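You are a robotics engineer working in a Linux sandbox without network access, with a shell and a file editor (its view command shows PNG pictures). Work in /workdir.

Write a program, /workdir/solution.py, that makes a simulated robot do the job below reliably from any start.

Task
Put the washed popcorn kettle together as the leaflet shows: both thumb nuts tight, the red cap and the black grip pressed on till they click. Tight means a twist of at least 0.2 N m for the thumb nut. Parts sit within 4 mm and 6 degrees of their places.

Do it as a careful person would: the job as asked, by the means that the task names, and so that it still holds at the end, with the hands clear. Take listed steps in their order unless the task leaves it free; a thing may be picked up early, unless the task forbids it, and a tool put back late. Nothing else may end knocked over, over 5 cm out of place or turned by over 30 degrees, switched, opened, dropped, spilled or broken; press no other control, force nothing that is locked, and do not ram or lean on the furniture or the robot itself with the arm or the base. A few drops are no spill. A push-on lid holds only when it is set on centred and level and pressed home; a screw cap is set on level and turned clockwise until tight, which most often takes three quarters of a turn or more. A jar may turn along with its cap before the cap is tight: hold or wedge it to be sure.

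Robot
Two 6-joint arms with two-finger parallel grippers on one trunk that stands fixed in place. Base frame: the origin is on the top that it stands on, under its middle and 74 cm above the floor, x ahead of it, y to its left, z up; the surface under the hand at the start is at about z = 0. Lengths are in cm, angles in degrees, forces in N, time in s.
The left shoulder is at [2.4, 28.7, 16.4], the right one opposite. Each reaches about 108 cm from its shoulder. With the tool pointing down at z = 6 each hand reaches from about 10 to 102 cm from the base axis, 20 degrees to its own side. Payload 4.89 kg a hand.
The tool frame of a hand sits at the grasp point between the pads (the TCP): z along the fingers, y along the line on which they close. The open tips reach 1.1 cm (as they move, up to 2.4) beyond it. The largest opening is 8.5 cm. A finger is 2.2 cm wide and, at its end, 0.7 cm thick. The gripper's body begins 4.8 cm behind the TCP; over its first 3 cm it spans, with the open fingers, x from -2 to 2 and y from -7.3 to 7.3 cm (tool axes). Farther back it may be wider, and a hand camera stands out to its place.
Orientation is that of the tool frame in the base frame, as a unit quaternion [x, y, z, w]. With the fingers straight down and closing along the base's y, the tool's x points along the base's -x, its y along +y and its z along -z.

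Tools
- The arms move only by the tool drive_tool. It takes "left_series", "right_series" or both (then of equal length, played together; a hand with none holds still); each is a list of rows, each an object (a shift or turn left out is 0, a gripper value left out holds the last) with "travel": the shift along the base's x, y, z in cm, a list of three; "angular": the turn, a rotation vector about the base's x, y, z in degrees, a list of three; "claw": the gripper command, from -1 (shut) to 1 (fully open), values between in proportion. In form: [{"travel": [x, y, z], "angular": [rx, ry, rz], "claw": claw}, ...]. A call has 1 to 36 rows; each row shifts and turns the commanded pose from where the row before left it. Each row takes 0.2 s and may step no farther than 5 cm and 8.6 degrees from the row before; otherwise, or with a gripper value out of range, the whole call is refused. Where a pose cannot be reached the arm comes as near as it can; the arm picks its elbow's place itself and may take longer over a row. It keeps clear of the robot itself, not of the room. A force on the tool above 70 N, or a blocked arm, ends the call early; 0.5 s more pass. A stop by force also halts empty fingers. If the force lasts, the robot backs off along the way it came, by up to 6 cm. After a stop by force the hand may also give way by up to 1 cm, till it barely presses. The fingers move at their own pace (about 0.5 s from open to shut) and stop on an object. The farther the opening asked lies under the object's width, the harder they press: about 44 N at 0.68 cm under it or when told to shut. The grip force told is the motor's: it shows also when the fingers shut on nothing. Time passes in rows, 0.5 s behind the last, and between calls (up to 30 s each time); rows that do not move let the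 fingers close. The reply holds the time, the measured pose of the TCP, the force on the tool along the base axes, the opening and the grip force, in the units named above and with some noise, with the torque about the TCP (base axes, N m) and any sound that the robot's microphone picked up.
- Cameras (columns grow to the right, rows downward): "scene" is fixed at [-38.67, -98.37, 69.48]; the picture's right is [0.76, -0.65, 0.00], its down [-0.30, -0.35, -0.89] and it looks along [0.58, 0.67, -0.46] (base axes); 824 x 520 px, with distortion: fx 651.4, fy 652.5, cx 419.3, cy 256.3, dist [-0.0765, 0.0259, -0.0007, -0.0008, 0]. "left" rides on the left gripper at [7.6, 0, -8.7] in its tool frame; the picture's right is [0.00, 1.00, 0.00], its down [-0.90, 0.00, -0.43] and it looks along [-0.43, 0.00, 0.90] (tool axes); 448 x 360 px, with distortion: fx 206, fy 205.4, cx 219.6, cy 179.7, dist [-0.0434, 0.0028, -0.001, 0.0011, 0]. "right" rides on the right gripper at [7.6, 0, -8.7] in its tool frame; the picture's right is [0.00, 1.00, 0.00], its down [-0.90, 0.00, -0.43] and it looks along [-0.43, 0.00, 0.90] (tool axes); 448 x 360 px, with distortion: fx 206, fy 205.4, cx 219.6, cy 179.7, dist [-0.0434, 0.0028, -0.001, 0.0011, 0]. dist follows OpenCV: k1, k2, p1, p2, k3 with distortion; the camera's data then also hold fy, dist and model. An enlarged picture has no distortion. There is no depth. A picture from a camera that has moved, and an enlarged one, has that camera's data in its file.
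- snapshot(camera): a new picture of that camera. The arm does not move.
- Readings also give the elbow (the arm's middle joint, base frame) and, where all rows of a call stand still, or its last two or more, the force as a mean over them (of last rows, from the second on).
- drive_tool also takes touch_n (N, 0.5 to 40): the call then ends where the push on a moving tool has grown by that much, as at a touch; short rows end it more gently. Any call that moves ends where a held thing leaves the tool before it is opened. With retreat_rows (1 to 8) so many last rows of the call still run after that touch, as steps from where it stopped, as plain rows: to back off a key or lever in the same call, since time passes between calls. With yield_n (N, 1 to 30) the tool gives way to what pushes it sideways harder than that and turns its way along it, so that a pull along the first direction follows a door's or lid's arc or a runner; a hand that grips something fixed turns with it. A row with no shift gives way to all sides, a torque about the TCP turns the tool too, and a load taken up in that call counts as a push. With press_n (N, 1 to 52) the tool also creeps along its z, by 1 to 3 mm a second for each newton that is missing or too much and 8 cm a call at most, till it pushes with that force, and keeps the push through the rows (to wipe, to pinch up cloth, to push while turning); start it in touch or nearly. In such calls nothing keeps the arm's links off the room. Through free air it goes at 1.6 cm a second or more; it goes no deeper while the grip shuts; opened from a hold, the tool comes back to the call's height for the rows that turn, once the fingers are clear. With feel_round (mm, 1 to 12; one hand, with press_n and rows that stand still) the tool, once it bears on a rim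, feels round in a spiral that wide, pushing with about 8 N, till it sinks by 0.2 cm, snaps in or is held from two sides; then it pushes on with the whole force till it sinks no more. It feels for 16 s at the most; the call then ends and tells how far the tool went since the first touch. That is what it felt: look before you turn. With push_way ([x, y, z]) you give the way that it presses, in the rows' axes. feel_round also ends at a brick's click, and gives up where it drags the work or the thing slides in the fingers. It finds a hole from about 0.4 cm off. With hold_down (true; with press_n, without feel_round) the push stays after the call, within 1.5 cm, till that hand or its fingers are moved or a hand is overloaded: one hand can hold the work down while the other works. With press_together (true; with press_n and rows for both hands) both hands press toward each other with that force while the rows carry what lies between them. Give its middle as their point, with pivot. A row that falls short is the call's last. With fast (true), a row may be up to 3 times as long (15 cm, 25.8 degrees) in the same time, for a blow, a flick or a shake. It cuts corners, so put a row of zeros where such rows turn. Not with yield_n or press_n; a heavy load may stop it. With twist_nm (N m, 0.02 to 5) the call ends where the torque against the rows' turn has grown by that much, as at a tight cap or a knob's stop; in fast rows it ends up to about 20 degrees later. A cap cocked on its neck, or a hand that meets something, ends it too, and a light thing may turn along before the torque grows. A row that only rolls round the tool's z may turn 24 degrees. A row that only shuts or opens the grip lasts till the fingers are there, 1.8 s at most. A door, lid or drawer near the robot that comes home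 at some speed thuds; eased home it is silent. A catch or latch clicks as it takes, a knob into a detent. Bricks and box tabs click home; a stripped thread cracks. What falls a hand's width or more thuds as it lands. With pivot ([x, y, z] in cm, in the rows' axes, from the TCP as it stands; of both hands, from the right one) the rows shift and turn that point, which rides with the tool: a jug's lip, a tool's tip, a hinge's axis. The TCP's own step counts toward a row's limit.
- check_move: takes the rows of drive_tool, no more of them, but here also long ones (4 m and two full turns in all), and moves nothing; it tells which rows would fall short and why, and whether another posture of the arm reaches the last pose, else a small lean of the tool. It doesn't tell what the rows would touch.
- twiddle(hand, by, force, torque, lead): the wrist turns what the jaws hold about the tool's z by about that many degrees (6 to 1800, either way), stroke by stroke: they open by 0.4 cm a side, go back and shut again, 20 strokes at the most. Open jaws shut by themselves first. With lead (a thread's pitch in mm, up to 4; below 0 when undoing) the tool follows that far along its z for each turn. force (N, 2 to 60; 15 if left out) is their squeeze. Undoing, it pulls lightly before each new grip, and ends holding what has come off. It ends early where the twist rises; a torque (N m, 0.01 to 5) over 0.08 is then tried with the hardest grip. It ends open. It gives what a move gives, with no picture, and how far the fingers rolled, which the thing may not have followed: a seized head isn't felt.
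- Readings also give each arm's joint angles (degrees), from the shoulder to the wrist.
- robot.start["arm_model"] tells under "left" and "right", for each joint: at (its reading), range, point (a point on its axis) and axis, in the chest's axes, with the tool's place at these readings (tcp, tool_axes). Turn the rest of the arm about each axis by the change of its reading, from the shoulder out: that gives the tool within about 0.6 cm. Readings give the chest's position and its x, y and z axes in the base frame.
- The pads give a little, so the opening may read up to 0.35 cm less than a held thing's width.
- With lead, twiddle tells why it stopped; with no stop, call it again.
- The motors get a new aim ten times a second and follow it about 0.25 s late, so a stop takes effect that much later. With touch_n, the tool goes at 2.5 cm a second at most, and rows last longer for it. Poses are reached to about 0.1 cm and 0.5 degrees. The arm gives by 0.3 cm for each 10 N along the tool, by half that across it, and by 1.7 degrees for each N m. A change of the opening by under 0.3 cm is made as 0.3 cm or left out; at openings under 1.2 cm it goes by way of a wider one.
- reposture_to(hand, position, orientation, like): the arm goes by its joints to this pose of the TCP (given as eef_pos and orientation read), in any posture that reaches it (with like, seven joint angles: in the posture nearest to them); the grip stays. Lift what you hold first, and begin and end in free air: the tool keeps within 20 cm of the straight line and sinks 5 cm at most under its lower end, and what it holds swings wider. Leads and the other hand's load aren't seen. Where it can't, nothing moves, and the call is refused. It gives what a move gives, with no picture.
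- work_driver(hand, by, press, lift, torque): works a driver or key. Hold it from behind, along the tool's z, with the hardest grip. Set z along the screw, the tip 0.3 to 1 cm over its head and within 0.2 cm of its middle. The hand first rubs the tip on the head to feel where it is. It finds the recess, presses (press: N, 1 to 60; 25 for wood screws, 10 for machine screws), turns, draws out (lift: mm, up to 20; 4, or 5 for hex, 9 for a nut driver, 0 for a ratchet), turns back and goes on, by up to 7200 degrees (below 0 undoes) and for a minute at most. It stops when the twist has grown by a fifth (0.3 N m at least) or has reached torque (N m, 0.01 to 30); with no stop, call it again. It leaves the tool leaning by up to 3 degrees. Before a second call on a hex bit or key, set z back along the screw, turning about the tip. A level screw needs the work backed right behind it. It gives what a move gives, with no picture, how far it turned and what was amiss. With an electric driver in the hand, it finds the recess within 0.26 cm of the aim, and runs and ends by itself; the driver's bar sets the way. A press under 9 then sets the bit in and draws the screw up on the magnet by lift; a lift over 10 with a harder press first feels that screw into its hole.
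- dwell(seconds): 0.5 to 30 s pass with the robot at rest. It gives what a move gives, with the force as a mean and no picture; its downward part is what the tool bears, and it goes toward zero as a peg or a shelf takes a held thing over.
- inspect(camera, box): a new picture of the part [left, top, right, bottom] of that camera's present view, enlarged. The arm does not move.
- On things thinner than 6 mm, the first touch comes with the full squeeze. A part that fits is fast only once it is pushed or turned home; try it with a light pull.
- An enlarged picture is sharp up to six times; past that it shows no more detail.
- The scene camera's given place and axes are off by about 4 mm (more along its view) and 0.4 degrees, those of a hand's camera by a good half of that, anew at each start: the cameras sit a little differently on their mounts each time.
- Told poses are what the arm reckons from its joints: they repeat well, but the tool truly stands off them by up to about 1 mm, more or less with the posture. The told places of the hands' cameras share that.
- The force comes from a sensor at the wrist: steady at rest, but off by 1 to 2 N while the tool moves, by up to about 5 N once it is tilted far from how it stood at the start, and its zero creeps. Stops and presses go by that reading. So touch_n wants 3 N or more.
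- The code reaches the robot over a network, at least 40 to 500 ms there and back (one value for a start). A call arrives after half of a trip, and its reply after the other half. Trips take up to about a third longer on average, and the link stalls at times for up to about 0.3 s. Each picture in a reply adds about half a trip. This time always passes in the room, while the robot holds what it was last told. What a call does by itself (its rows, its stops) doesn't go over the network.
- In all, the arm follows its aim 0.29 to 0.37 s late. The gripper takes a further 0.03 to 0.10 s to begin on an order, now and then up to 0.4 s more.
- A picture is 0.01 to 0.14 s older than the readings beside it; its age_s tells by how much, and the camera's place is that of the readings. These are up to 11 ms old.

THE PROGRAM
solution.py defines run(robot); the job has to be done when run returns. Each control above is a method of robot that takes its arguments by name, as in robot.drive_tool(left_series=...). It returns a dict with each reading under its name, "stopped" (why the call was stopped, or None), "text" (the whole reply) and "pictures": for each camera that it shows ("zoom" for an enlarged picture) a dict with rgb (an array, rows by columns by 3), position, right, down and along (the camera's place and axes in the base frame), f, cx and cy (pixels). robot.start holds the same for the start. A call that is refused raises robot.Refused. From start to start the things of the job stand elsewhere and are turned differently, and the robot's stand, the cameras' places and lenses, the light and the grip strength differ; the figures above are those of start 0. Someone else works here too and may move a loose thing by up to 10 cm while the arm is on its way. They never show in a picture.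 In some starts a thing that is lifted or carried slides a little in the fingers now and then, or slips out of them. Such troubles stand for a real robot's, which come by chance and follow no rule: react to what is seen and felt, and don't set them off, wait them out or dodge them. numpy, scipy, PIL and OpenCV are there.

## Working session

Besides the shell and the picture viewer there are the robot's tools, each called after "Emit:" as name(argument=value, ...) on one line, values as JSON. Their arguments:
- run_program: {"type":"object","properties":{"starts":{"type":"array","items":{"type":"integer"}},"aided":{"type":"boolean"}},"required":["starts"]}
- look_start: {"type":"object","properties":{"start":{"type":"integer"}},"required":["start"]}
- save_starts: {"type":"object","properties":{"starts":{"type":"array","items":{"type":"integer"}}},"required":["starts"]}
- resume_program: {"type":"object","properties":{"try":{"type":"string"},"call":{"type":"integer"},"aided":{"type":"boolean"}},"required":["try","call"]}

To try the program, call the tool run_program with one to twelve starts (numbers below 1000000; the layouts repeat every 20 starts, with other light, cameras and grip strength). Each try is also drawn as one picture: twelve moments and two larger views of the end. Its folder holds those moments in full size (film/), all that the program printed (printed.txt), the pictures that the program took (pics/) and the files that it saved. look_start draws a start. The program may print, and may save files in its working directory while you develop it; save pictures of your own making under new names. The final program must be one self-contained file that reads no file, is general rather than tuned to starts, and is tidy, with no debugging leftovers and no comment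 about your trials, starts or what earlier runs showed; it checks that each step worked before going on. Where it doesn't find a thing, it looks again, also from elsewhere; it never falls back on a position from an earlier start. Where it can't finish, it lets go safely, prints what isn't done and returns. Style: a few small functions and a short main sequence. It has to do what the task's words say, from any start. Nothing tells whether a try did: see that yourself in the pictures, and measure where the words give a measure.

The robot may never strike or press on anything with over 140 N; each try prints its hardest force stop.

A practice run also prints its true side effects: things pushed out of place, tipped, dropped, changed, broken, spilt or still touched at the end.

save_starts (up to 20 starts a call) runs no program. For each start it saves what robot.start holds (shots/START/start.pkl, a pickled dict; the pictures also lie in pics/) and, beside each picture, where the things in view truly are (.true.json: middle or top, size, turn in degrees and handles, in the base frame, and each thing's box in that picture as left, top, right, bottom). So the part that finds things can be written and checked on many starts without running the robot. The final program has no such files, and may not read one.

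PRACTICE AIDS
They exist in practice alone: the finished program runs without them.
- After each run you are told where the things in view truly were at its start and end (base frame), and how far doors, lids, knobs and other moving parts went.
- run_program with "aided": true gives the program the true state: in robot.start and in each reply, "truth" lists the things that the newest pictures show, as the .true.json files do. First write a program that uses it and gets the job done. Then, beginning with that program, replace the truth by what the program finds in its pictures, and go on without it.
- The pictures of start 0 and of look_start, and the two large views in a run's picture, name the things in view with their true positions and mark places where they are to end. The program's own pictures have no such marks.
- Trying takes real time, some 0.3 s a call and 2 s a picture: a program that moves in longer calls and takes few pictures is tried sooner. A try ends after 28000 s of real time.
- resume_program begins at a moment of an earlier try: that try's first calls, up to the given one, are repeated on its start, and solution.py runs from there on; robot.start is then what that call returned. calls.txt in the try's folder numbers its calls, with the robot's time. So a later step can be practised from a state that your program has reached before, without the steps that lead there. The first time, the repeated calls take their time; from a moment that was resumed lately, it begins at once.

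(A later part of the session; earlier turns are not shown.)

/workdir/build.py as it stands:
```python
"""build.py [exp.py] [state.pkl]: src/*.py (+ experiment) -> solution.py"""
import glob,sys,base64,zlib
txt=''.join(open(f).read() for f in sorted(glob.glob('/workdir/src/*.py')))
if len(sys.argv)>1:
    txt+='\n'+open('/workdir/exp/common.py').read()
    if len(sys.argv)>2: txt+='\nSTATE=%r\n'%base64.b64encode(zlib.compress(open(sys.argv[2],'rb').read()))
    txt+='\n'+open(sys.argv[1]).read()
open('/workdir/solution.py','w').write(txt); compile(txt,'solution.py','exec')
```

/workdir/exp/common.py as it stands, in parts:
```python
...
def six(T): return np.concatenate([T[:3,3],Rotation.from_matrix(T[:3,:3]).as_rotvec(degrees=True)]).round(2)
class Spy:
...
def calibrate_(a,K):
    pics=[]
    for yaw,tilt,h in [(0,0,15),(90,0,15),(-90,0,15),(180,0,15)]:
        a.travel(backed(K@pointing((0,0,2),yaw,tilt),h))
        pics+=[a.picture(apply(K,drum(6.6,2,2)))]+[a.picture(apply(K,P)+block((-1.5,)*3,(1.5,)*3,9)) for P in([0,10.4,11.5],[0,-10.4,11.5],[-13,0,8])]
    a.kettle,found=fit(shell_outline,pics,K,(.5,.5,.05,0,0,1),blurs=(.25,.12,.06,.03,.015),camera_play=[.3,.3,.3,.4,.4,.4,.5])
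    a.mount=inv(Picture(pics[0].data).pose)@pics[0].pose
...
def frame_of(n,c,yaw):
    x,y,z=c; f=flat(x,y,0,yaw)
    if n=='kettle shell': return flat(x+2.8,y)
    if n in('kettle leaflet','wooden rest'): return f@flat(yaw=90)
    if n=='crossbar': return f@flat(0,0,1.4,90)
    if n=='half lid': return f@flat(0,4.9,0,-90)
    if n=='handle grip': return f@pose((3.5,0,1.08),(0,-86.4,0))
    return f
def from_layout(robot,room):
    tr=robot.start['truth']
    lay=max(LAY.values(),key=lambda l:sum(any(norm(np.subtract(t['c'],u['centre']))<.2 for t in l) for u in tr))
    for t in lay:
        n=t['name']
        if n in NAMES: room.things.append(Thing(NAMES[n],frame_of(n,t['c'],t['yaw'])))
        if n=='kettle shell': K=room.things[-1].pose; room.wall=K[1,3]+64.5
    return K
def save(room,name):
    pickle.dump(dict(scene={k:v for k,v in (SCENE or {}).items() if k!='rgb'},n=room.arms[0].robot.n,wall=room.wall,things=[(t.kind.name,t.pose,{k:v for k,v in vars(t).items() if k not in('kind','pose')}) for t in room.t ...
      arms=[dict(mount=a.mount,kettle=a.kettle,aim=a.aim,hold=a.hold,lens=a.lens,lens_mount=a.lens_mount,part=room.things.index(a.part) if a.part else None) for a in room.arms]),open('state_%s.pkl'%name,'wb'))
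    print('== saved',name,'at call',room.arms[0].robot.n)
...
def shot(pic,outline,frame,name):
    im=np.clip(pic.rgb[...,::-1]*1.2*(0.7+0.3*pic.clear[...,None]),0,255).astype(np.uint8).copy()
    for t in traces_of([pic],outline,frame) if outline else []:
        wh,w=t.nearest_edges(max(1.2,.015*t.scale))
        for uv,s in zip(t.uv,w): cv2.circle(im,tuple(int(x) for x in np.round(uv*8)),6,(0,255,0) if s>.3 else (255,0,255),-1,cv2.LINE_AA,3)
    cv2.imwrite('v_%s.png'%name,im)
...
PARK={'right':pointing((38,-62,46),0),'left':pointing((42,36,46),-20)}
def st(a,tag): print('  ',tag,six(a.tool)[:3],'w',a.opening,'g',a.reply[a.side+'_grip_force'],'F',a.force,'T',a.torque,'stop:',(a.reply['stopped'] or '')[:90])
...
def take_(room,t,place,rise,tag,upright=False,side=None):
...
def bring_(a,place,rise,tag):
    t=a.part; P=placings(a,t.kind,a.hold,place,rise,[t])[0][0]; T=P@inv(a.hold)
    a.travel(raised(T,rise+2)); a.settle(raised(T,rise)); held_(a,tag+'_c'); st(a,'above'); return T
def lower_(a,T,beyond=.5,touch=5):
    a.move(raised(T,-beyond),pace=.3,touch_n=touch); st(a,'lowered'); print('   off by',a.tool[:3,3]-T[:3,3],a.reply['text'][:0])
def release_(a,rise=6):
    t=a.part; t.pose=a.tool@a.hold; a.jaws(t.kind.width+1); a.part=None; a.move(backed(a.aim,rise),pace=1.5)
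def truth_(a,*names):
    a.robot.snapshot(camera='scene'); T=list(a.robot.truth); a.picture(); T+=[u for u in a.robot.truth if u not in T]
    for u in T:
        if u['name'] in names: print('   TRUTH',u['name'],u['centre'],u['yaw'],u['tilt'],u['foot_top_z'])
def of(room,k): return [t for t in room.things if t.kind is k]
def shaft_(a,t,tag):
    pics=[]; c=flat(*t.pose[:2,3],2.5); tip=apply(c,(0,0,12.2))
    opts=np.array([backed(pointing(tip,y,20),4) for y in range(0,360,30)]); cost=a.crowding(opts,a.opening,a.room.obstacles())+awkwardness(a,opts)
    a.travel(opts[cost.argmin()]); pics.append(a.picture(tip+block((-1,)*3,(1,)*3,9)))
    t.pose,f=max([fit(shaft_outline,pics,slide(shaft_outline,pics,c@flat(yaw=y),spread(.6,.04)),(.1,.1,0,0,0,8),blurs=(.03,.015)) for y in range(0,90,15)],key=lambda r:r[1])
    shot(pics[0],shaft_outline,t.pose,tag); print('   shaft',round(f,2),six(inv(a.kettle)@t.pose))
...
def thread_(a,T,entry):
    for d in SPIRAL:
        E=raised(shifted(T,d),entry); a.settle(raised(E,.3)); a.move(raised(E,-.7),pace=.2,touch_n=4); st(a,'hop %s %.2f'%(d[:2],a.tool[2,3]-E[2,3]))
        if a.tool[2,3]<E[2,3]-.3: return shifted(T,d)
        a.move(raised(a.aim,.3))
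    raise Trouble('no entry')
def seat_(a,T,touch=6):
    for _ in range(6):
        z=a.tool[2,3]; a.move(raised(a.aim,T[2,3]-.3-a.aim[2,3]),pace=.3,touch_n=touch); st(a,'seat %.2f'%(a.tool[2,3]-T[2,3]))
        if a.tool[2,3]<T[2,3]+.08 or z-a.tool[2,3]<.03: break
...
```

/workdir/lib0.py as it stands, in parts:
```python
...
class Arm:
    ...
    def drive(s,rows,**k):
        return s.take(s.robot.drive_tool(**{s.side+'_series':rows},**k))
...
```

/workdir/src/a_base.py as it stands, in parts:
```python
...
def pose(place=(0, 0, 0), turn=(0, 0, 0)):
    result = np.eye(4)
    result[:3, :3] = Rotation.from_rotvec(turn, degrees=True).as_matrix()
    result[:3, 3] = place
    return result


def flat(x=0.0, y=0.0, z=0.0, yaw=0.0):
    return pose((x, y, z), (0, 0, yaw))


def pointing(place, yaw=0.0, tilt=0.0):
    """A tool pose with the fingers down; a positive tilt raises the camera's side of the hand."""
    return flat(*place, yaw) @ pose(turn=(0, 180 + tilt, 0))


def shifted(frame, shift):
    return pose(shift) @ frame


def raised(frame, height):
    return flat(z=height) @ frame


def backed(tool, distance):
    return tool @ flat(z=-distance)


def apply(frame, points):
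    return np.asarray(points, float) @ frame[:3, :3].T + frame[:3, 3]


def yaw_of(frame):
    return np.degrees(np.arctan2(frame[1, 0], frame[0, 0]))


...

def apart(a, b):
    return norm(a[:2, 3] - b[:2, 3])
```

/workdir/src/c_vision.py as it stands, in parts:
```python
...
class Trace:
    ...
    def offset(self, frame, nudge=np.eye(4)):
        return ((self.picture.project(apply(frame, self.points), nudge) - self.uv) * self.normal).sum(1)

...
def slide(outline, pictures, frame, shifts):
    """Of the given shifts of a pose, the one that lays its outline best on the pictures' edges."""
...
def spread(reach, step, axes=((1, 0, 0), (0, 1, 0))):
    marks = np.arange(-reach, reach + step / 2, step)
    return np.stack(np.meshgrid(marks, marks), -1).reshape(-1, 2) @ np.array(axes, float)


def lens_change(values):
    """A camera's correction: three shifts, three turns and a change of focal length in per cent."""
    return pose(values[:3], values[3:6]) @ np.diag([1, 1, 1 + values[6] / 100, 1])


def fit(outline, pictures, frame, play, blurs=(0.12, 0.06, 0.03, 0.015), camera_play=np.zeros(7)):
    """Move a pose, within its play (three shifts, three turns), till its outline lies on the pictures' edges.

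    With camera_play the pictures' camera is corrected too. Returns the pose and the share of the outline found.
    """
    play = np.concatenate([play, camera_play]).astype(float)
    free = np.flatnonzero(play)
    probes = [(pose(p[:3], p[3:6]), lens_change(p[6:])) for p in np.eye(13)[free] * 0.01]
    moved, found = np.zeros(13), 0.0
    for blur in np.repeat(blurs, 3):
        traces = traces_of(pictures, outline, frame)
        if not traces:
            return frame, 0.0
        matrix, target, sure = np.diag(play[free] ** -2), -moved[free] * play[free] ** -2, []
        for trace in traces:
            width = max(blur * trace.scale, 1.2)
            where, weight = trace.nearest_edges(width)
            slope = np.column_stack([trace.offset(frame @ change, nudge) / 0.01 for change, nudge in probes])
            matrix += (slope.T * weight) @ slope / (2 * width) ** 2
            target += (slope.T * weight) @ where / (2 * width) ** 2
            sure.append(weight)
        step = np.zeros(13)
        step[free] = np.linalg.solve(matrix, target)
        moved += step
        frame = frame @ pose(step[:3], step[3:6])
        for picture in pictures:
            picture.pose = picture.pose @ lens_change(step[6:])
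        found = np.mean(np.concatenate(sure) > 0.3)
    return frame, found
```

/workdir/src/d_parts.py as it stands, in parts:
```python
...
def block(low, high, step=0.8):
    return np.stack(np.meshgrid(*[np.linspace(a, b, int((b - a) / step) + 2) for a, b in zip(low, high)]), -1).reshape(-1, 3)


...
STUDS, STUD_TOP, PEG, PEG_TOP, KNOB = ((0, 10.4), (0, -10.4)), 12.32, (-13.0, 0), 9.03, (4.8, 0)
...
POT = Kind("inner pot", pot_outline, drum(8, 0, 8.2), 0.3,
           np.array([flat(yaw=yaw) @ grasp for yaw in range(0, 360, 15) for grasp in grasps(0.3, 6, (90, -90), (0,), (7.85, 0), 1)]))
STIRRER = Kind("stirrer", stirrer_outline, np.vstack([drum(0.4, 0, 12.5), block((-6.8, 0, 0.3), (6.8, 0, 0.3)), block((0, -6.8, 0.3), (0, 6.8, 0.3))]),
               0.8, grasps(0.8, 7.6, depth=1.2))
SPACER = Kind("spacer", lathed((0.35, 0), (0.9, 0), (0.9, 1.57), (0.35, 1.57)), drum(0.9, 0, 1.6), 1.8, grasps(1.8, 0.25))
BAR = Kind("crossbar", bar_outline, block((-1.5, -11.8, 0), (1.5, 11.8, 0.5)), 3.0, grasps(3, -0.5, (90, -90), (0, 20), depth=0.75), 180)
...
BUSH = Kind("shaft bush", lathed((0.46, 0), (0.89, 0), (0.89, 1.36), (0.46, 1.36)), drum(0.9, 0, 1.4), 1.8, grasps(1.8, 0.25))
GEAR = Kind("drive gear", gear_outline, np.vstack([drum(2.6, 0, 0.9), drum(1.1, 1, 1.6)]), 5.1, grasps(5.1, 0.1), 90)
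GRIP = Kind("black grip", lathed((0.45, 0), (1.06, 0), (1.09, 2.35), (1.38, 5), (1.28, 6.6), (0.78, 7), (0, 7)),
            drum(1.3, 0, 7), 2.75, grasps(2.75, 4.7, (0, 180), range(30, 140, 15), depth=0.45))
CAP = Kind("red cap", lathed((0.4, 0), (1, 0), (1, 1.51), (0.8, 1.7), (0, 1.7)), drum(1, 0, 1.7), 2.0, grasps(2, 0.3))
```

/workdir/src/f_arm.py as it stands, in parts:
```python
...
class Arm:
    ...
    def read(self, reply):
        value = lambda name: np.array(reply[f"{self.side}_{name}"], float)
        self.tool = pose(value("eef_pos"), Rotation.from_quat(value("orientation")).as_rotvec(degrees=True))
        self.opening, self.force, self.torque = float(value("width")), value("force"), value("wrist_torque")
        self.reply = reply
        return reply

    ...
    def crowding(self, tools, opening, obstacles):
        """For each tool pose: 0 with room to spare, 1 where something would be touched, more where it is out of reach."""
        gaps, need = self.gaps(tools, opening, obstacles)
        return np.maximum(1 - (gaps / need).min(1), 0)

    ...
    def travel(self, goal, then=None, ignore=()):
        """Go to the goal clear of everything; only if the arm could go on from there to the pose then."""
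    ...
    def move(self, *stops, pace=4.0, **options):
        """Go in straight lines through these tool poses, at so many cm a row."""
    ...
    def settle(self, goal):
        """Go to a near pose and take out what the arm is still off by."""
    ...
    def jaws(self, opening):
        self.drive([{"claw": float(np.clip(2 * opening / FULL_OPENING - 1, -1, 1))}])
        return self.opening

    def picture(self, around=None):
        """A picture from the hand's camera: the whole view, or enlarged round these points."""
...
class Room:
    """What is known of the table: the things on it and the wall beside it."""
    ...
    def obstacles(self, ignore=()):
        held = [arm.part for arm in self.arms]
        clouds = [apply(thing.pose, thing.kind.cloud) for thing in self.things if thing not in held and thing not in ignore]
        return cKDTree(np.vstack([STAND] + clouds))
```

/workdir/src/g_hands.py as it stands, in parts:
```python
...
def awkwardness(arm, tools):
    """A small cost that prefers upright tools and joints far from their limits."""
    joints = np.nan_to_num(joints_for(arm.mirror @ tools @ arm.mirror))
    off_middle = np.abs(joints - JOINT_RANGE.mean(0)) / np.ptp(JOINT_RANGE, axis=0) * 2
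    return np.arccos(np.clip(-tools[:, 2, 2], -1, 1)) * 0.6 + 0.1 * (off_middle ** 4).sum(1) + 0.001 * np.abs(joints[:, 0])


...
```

```bash
cd /workdir && python3 - <<'EOF'
import re
p='src/c_vision.py'; s=open(p).read()
s=s.replace('''    probes = [(pose(p[:3], p[3:6]), lens_change(p[6:])) for p in np.eye(13)[free] * 0.01]
''','''    probes = np.eye(13)[free] * 0.01
''')
s=s.replace('''            slope = np.column_stack([trace.offset(frame @ change, nudge) / 0.01 for change, nudge in probes])
''','''            slope = np.column_stack([trace.offset(*nudged) / 0.01 for nudged in nudges])
''')
s=s.replace('''        for trace in traces:
            width =''','''        nudges = [(stepped(frame, p[:3], p[3:6]), lens_change(p[6:])) for p in probes]
        for trace in traces:
            width =''')
s=s.replace("frame = frame @ pose(step[:3], step[3:6])","frame = stepped(frame, step[:3], step[3:6])")
open(p,'w').write(s)
p='src/a_base.py'; s=open(p).read()
s=s.replace('''def apart(a, b):''','''def stepped(frame, shift, turn):
    """The pose after a shift and a turn about its own origin, both along the base's axes."""
    return pose(frame[:3, 3] + shift, turn) @ pose(-frame[:3, 3]) @ frame


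def apart(a, b):''')
open(p,'w').write(s)
EOF
cat > exp/e6.py <<'EOF'
import traceback
def info(r): print('     ',{k:v for k,v in r.items() if k[:4] not in('left','righ','ches','text','trut','pict')})
def keep(a,P,name,r=3):
    p=a.picture(np.array(P)+block((-r,)*3,(r,)*3,9)); KEEP[name]=dict(data=p.data,mount=a.mount,tool=a.tool,opening=a.opening,truth=a.robot.truth); cv2.imwrite('v_%s.png'%name,p.rgb[...,::-1])
KEEP={}
def press_(a,top,tag,forces=(10,20,30,45)):
    opts=np.array([pointing(np.add(top,(0,0,2.42)),y) for y in range(0,360,30)]); cost=a.crowding(opts,0,a.room.obstacles())*0+awkwardness(a,opts)
    T=opts[cost.argmin()]; a.jaws(0); a.travel(raised(T,3)); a.settle(raised(T,1.2)); a.move(raised(T,-1.5),pace=.2,touch_n=4); st(a,'touch '+tag); print('   tip z',a.tool[2,3]-2.42)
    for f in forces:
        r=a.drive([{}]*8,press_n=f); st(a,'press %d'%f); info(r); truth_(a,'kettle shell')
        if a.tool[2,3]<T[2,3]-2.5: break
    print(r['text'][-700:])
    a.aim=a.tool; a.move(raised(a.tool,6),pace=.5)
def find_grip(room,t):
    c=apply(t.pose,(0,0,3.5)); best=[]
    for a in room.arms[::-1]:
        opts=np.array([backed(pointing((*c[:2],1),y,25),12) for y in range(0,360,30)]); cost=a.crowding(opts,a.opening,room.obstacles())+awkwardness(a,opts)
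        if cost.min()<1.2: break
    for o in room.arms:
        if o is not a and apart(o.tool,PARK[o.side])>1: o.travel(PARK[o.side])
    a.travel(opts[cost.argmin()]); a.picture(); c=[u for u in a.robot.truth if u['name']=='handle grip'][0]['centre']
    pics=[a.picture(np.array(c)+block((-4,-4,0),(4,4,0),9))]
    res=[fit(GRIP.outline,pics,slide(GRIP.outline,pics,frame_of('handle grip',c,y),spread(.6,.06)),(.3,.3,0,0,0,6)) for y in range(0,360,10)]
    t.pose,f=max(res,key=lambda r:r[1]); shot(pics[0],GRIP.outline,t.pose,'findgrip'); print('grip',f,six(t.pose),[round(r[1],2) for r in res])
def run(robot):
    global SCENE
    SCENE=robot.start['pictures']['scene']; t0=time.time()
    robot=Spy(robot); room=Room(robot); K=from_layout(robot,room); R,L=room.arms
    for a in room.arms: a.move(raised(a.tool,42-a.tool[2,3]))
    for a in room.arms: a.travel(PARK[a.side])
    for a in room.arms: calibrate_(a,K); a.travel(PARK[a.side]); print(six(a.kettle))
    save(room,'cal'); print('real',time.time()-t0)
    try:
        t=of(room,POT)[0]; pl=lambda a:a.kettle@flat(z=2.2); a=take_(room,t,pl,11,'pot'); T=bring_(a,pl(a),11,'pot'); lower_(a,T); release_(a)
        S=t=of(room,STIRRER)[0]; pl=lambda a:a.kettle@flat(z=2.6); a=take_(room,t,pl,9,'stir'); T=bring_(a,pl(a),9,'stir'); lower_(a,T); release_(a)
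        for i,(t,at) in enumerate(zip(of(room,SPACER),STUDS)):
            pl=lambda a:a.kettle@flat(*at,9); a=take_(room,t,pl,4,'sp%d'%i); T=bring_(a,pl(a),4,'sp%d'%i); T=thread_(a,T,3.3); seat_(a,T); release_(a)
        a.jaws(5); shaft_(a,S,'shaft0')
        t=of(room,BAR)[0]; pl=lambda a:flat(*S.pose[:2,3],10.6,yaw_of(a.kettle)); a=take_(room,t,pl,5.5,'bar'); T=bring_(a,pl(a),5.5,'bar'); T=thread_(a,T,4.5)
        d=np.append(a.kettle[:2,3]-S.pose[:2,3],0); T2=shifted(T,d); a.move(raised(T,3)); a.settle(raised(T2,2.1)); T=thread_(a,T2,1.72); seat_(a,T); release_(a); truth_(a,'crossbar','stirrer'); 
        a.jaws(5); shaft_(a,S,'shaft1')
        t=of(room,BUSH)[0]; pl=lambda a:flat(*S.pose[:2,3],11.1); a=take_(room,t,pl,5,'bush'); T=bring_(a,pl(a),5,'bush'); T=thread_(a,T,4.0); seat_(a,T); release_(a); truth_(a,'shaft bush','stirrer'); 
        a.jaws(5); shaft_(a,S,'shaft2'); a.travel(PARK[a.side]); save(room,'bush'); print('real',time.time()-t0)
        t=of(room,GEAR)[0]; pl=lambda a:S.pose@flat(z=10); a=take_(room,t,pl,3.5,'gear',True); T=bring_(a,pl(a),3.5,'gear'); T=thread_(a,T,2.6); seat_(a,T); release_(a); truth_(a,'drive gear','stirrer'); 
        keep(a,t.pose[:3,3],'gear_on'); a.jaws(5); shaft_(a,S,'shaft3'); a.travel(PARK[a.side]); save(room,'gear')
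        t=of(room,CAP)[0]; pl=lambda a:flat(*S.pose[:2,3],14.1); a=take_(room,t,pl,2,'cap'); T=bring_(a,pl(a),2,'cap'); seat_(a,T); release_(a); truth_(a,'shaft cap'); keep(a,t.pose[:3,3],'cap_on'); save(room,'capon')
        press_(a,apply(t.pose,(0,0,1.7)),'cap'); truth_(a,'shaft cap','drive gear','stirrer'); a.jaws(5); keep(a,t.pose[:3,3],'cap_in'); a.travel(PARK[a.side]); save(room,'cap')
    except Exception: traceback.print_exc()
    try:
        for a in room.arms:
            if a.part: release_(a)
            a.travel(PARK[a.side])
        t=of(room,GRIP)[0]; find_grip(room,t); pl=lambda a:a.kettle@flat(*PEG,6.5); a=take_(room,t,pl,3.5,'grip'); T=bring_(a,pl(a),3.5,'grip'); T=thread_(a,T,2.53); seat_(a,T); keep(a,t.pose[:3,3],'grip_held'); release_(a); truth_(a,'handle grip','kettle shell'); keep(a,t.pose[:3,3],'grip_on',5); save(room,'gripon')
        press_(a,apply(t.pose,(0,0,7)),'grip',(10,15,20,30,45)); truth_(a,'handle grip','kettle shell'); a.jaws(5); keep(a,t.pose[:3,3],'grip_in',5); a.travel(PARK[a.side])
    except Exception: traceback.print_exc()
    pickle.dump(KEEP,open('keep.pkl','wb')); print('real',time.time()-t0)
EOF
python3 build.py exp/e6.py
```

```text
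(no output)
```

Emit:
run_program(starts=[56,49,42], aided=true)

```text
start 56: the program ran to its end; ended at 499 s after 281 calls; force stops 0; side effects: pk grip is still touched; picture: runs/022_start56/film.png
truly, at the start (base frame, cm): inner pot middle [50.9, 29.6, 4.1], turned -98.0 degrees; stirrer middle [31.1, -22.8, 6.3], turned 64.0 degrees; crossbar middle [45.5, -24.0, 1.7], turned -90.0 degrees; spacer middle [6.9, -22.7, 0.8], turned -30.0 degrees; half lid middle [9.4, 15.3, 1.5], turned 35.0 degrees; spacer middle [42.6, -39.6, 0.8], turned 40.0 degrees; half lid middle [32.3, 26.3, 1.5], turned -84.0 degrees; shaft bush middle [36.4, -41.4, 0.7], turned 170.0 degrees; drive gear middle [22.7, 44.7, 0.8], turned -16.0 degrees; thumb nut middle [50.6, -42.3, 0.8], turned 136.0 degrees; thumb nut middle [49.7, -49.5, 0.8], turned 130.0 degrees; shaft cap middle [10.4, -14.5, 0.9], turned 4.0 degrees; handle grip middle [32.3, 40.7, 1.3], turned 165.0 degrees; kettle leaflet middle [64.2, -25.0, 13.3], turned -88.0 degrees; wooden rest middle [45.5, -24.0, 0.7], turned -90.0 degrees; kettle shell middle [32.2, 3.0, 6.2], turned -90.0 degrees
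truly, at the end (base frame, cm): inner pot middle [35.1, 2.9, 6.3], turned -120.0 degrees; stirrer middle [34.8, 4.1, 8.8], turned 53.0 degrees; crossbar middle [38.7, 1.8, 10.7], turned -91.0 degrees; spacer middle [35.0, 13.4, 9.8], turned -17.0 degrees; half lid middle [9.4, 15.3, 1.5], turned 35.0 degrees; spacer middle [35.0, -7.4, 9.8], turned 150.0 degrees; half lid middle [32.3, 26.3, 1.5], turned -84.0 degrees; shaft bush middle [36.4, -41.4, 0.7], turned 170.0 degrees; drive gear middle [22.7, 44.7, 0.8], turned -16.0 degrees; thumb nut middle [50.6, -42.3, 0.8], turned 136.0 degrees; thumb nut middle [49.7, -49.5, 0.8], turned 130.0 degrees; shaft cap middle [10.4, -14.5, 0.9], turned 4.0 degrees; handle grip middle [33.3, 40.4, 6.2], turned 154.0 degrees; kettle shell middle [32.2, 3.0, 6.2], turned -90.0 degrees
2, in run
    t=of(room,BAR)[0]; pl=lambda a:flat(*S.pose[:2,3],10.6,yaw_of(a.kettle)); a=take_(room,t,pl,5.5,'bar'); T=bring_(a,pl(a),5.5,'bar'); T=thread_(a,T,4.5)
                                                                                                                                           ~~~~~~~^^^^^^^^^
  File "solution.py", line 753, in thread_
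    raise Trouble('no entry')
<run_path>.Trouble: no entry
grip 0.959731543624161 [ 28.97  41.53   1.08 115.51 -14.78 123.  ] [np.float64(0.33), np.float64(0.16), np.float64(0.1), np.float64(0.09), np.float64(0.08), np.float64(0.06), np.float64(0.03), np.float64(0.08), np.float64(0.09), np.float64(0.07), np.float64(0.07), np.float64(0.07), np.float64(0.09), np.float64(0.14), np.float64(0.17), np.float64(0.28), np.float64(0.96), np.float64(0.96), np.float64(0.28), np.float64(0.21), np.float64(0.12), np.float64(0.11), np.float64(0.1), np.float64(0.09), np.float64(0.05), np.float64(0.07), np.float64(0.06), np.float64(0.08), np.float64(0.05), np.float64(0.07), np.float64(0.07), np.float64(0.09), np.float64(0.14), np.float64(0.23), np.float64(0.35), np.float64(0.44)]
grip left tilt 11 found 0.96 [-0.    0.02  0.02 -0.01 -0.   -0.  ]
   down [33.93 40.2   3.32] w 4.93 g 0.1 F [0.7 0.1 0.4] T [0.   0.08 0.02] stop: 
   shut [33.92 40.19  3.33] w 2.8 g 37.9 F [0.6 0.4 0.3] T [-0.05  0.11  0.02] stop: 
   gripped 0.92 [ 0.   -0.05 -0.03 -0.63 -0.   -0.04]
   lifted [34.94 39.96  8.29] w 2.8 g 37.7 F [ 0.8  0.3 -0.7] T [-0.03  0.12  0.03] stop: 
   held 0.94 [ 0.05  0.02 -0.05  0.03 -0.69  0.  ] hold [   4.58    0.08    3.25  142.7     0.95 -108.9 ]
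Traceback (most recent call last):
  File "solution.py", line 816, in run
    t=of(room,GRIP)[0]; find_grip(room,t); pl=lambda a:a.kettle@flat(*PEG,6.5); a=take_(room,t,pl,3.5,'grip'); T=bring_(a,pl(a),3.5,'grip'); T=thread_(a,T,2.53); seat_(a,T); keep(a,t.pose[:3,3],'grip_held'); release_(a); truth_(a,'handle grip','kettle shell'); keep(a,t.pose[:3,3],'grip_on',5); save(room,'gripon')
                                                                                                                 ~~~~~~^^^^^^^^^^^^^^^^^^^^
  File "solution.py", line 731, in bring_
    a.travel(raised(T,rise+2)); a.settle(raised(T,rise)); held_(a,tag+'_c'); st(a,'above'); return T
    ~~~~~~~~^^^^^^^^^^^^^^^^^^
  File "solution.py", line 540, in travel
    raise Trouble(f"the {self.side} arm has no free way")
<run_path>.Trouble: the left arm has no free way
real 501.0324990749359

start 49: the program ran to its end; ended at 462 s after 334 calls; force stops 0; side effects: pk grip is still touched; picture: runs/022_start49/film.png
truly, at the start (base frame, cm): inner pot middle [57.2, 29.1, 4.1], turned 157.0 degrees; stirrer middle [26.1, -21.1, 6.3], turned -111.0 degrees; crossbar middle [42.7, -27.2, 1.7], turned -89.0 degrees; spacer middle [40.4, -47.4, 0.8], turned -99.0 degrees; spacer middle [36.4, -39.9, 0.8], turned -59.0 degrees; half lid middle [31.0, 25.8, 1.5], turned -89.0 degrees; shaft bush middle [47.3, -37.9, 0.7], turned -118.0 degrees; drive gear middle [39.9, 42.6, 0.8], turned -13.0 degrees; thumb nut middle [22.4, -38.8, 0.8], turned 158.0 degrees; shaft cap middle [29.9, -45.5, 0.9], turned -42.0 degrees; handle grip middle [41.2, 53.5, 1.3], turned -123.0 degrees; kettle leaflet middle [63.9, -24.0, 13.3], turned -90.0 degrees; wooden rest middle [42.7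, -27.2, 0.7], turned -89.0 degrees; pod stand leaflet middle [88.6, 32.0, 13.3], turned 90.0 degrees; kettle shell middle [32.2, 3.0, 6.2], turned -90.0 degrees; decaf pod carton middle [85.5, -19.0, 5.0], turned 95.0 degrees
truly, at the end (base frame, cm): inner pot middle [35.0, 3.0, 6.3], turned 120.0 degrees; half lid middle [31.0, 25.8, 1.5], turned -89.0 degrees; drive gear middle [35.1, 3.0, 13.3], turned -90.0 degrees; thumb nut middle [22.4, -38.8, 0.8], turned 158.0 degrees; handle grip middle [41.0, 53.2, 6.3], turned -128.0 degrees
 114.8, 89.9, 12.9]
right_elbow: [9.9, -37.52, 58.48]
right joints allow a turn about the tool's z of: [160.0, -180.0]
chest position: [-0.01, -0.01, 16.41]
chest axes: [[1.0, 0.0, 0.0005], [0.0, 1.0, 0.0001], [-0.0005, -0.0001, 1.0]]
   TRUTH stirrer [35.1, 3.0, 8.8] 0.0 0 [2.5, 15.0]
   TRUTH drive gear [35.1, 3.0, 13.3] -90.0 0 [12.5, 14.1]
   TRUTH shaft cap [35.1, 3.0, 15.0] -120.0 0 [14.1, 15.8]
== saved cap at call 312
grip 0.9797297297297297 [ 39.28  50.57   1.08 -89.5  -48.41 -95.31] [np.float64(0.01), np.float64(0.05), np.float64(0.07), np.float64(0.12), np.float64(0.28), np.float64(0.31), np.float64(0.32), np.float64(0.32), np.float64(0.13), np.float64(0.11), np.float64(0.05), np.float64(0.03), np.float64(0.01), np.float64(0.0), np.float64(0.01), np.float64(0.0), np.float64(0.0), np.float64(0.0), np.float64(0.04), np.float64(0.06), np.float64(0.12), np.float64(0.13), np.float64(0.2), np.float64(0.98), np.float64(0.98), np.float64(0.36), np.float64(0.14), np.float64(0.11), np.float64(0.07), np.float64(0.03), np.float64(0.0), np.float64(0.01), np.float64(0.01), np.float64(0.0), np.float64(0.01), np.float64(0.02)]
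grip left tilt 4 found 0.74 [-0.    0.    0.02  0.05 -0.    0.  ]
   down [41.7  54.39  3.23] w 4.97 g 0.1 F [-0.1  0.2 -0.3] T [-0.02 -0.02 -0.01] stop: 
   shut [41.76 54.47  3.24] w 2.75 g 46.6 F [-0.3 -0.1  0.6] T [ 0.   -0.06 -0.02] stop: 
   gripped 0.68 [ 0.   -0.01 -0.05  0.84 -0.    0.05]
   lifted [41.6  54.19  8.28] w 2.75 g 46.9 F [ 0.   0.2 -1.4] T [-0.01 -0.01  0.  ] stop: 
   held 0.76 [ 0.06  0.01  0.07 -0.09  0.19 -0.  ] hold [-4.76  0.07  1.89  0.58 90.3  -0.97]
Traceback (most recent call last):
  File "solution.py", line 816, in run
    t=of(room,GRIP)[0]; find_grip(room,t); pl=lambda a:a.kettle@flat(*PEG,6.5); a=take_(room,t,pl,3.5,'grip'); T=bring_(a,pl(a),3.5,'grip'); T=thread_(a,T,2.53); seat_(a,T); keep(a,t.pose[:3,3],'grip_held'); release_(a); truth_(a,'handle grip','kettle shell'); keep(a,t.pose[:3,3],'grip_on',5); save(room,'gripon')
                                                                                                                 ~~~~~~^^^^^^^^^^^^^^^^^^^^
  File "solution.py", line 731, in bring_
    a.travel(raised(T,rise+2)); a.settle(raised(T,rise)); held_(a,tag+'_c'); st(a,'above'); return T
    ~~~~~~~~^^^^^^^^^^^^^^^^^^
  File "solution.py", line 540, in travel
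    raise Trouble(f"the {self.side} arm has no free way")
<run_path>.Trouble: the left arm has no free way
real 585.8171527385712

start 42: the program ran to its end; ended at 180 s after 122 calls; force stops 0; side effects: pk grip is still touched; picture: runs/022_start42/film.png
truly, at the start (base frame, cm): inner pot middle [53.8, 26.6, 4.1], turned 84.0 degrees; stirrer middle [24.5, -26.9, 6.3], turned -11.0 degrees; crossbar middle [44.9, -22.3, 1.7], turned -85.0 degrees; spacer middle [4.2, -26.2, 0.8], turned 118.0 degrees; half lid middle [33.6, 24.7, 1.5], turned 99.0 degrees; spacer middle [37.3, -26.2, 0.8], turned -18.0 degrees; half lid middle [43.1, 43.2, 1.5], turned 164.0 degrees; shaft bush middle [22.7, -46.8, 0.7], turned 66.0 degrees; thumb nut middle [28.3, -40.5, 0.8], turned -166.0 degrees; thumb nut middle [33.2, -11.9, 0.8], turned -82.0 degrees; shaft cap middle [33.8, -42.3, 0.9], turned 128.0 degrees; handle grip middle [11.0, 12.7, 1.3], turned 116.0 degrees; pod stand leaflet middle [88.6, 32.0, 13.3], turned 90.0 degrees
truly, at the end (base frame, cm): inner pot middle [35.1, 2.9, 6.3], turned 120.0 degrees; stirrer middle [35.2, 2.9, 8.8], turned 30.0 degrees; crossbar middle [44.9, -22.3, 1.7], turned -85.0 degrees; spacer middle [4.2, -26.2, 0.8], turned 118.0 degrees; half lid middle [33.6, 24.7, 1.5], turned 99.0 degrees; spacer middle [37.3, -26.2, 0.8], turned -18.0 degrees; half lid middle [43.1, 43.2, 1.5], turned 164.0 degrees; shaft bush middle [22.7, -46.8, 0.7], turned 66.0 degrees; drive gear middle [22.6, 48.4, 0.8], turned 87.0 degrees; thumb nut middle [28.3, -40.5, 0.8], turned -166.0 degrees; thumb nut middle [33.2, -11.9, 0.8], turned -82.0 degrees; shaft cap middle [33.8, -42.3, 0.9], turned 128.0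 degrees; handle grip middle [10.9, 13.0, 6.4], turned 123.0 degrees; kettle shell middle [32.2, 3.0, 6.2], turned -90.0 degrees
(a,T,3.3); seat_(a,T); release_(a)
                                        ~~~~~^^^^^^^^^^^^^^^^^^^^^^
  File "solution.py", line 716, in take_
    a.jaws(open_for(k)); a.travel(backed(t.pose@g,7),then=t.pose@g)
                         ~~~~~~~~^^^^^^^^^^^^^^^^^^^^^^^^^^^^^^^^^^
  File "solution.py", line 540, in travel
    raise Trouble(f"the {self.side} arm has no free way")
<run_path>.Trouble: the left arm has no free way
grip 0.9864864864864865 [  9.56  15.86   1.08  84.75 -52.86  90.25] [np.float64(0.08), np.float64(0.07), np.float64(0.05), np.float64(0.02), np.float64(0.03), np.float64(0.02), np.float64(0.03), np.float64(0.08), np.float64(0.1), np.float64(0.14), np.float64(0.24), np.float64(0.99), np.float64(0.99), np.float64(0.2), np.float64(0.15), np.float64(0.13), np.float64(0.15), np.float64(0.12), np.float64(0.17), np.float64(0.11), np.float64(0.07), np.float64(0.05), np.float64(0.01), np.float64(0.01), np.float64(0.03), np.float64(0.05), np.float64(0.06), np.float64(0.14), np.float64(0.3), np.float64(0.3), np.float64(0.33), np.float64(0.31), np.float64(0.19), np.float64(0.13), np.float64(0.11), np.float64(0.09)]
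grip left tilt 4 found 0.8 [-0.   -0.02  0.07 -0.02 -0.   -0.  ]
   down [11.56 11.8   3.33] w 4.99 g 0.2 F [ 0.8  0.3 -0.9] T [-0.05  0.08 -0.01] stop: 
   shut [11.62 11.68  3.28] w 2.8 g 41.1 F [ 0.1  0.7 -1. ] T [-0.11  0.01  0.  ] stop: 
   gripped 0.71 [-0.    0.02  0.03 -0.08 -0.   -0.01]
   lifted [11.44 11.95  8.29] w 2.8 g 41.2 F [ 0.4  0.5 -1.3] T [-0.08  0.04  0.  ] stop: 
   held 0.76 [ 0.11 -0.01 -0.02  0.24 -0.16  0.01] hold [-4.7   0.02  1.88 -0.21 89.65 -0.06]
Traceback (most recent call last):
  File "solution.py", line 816, in run
    t=of(room,GRIP)[0]; find_grip(room,t); pl=lambda a:a.kettle@flat(*PEG,6.5); a=take_(room,t,pl,3.5,'grip'); T=bring_(a,pl(a),3.5,'grip'); T=thread_(a,T,2.53); seat_(a,T); keep(a,t.pose[:3,3],'grip_held'); release_(a); truth_(a,'handle grip','kettle shell'); keep(a,t.pose[:3,3],'grip_on',5); save(room,'gripon')
                                                                                                                 ~~~~~~^^^^^^^^^^^^^^^^^^^^
  File "solution.py", line 731, in bring_
    a.travel(raised(T,rise+2)); a.settle(raised(T,rise)); held_(a,tag+'_c'); st(a,'above'); return T
    ~~~~~~~~^^^^^^^^^^^^^^^^^^
  File "solution.py", line 540, in travel
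    raise Trouble(f"the {self.side} arm has no free way")
<run_path>.Trouble: the left arm has no free way
real 194.36642742156982
```

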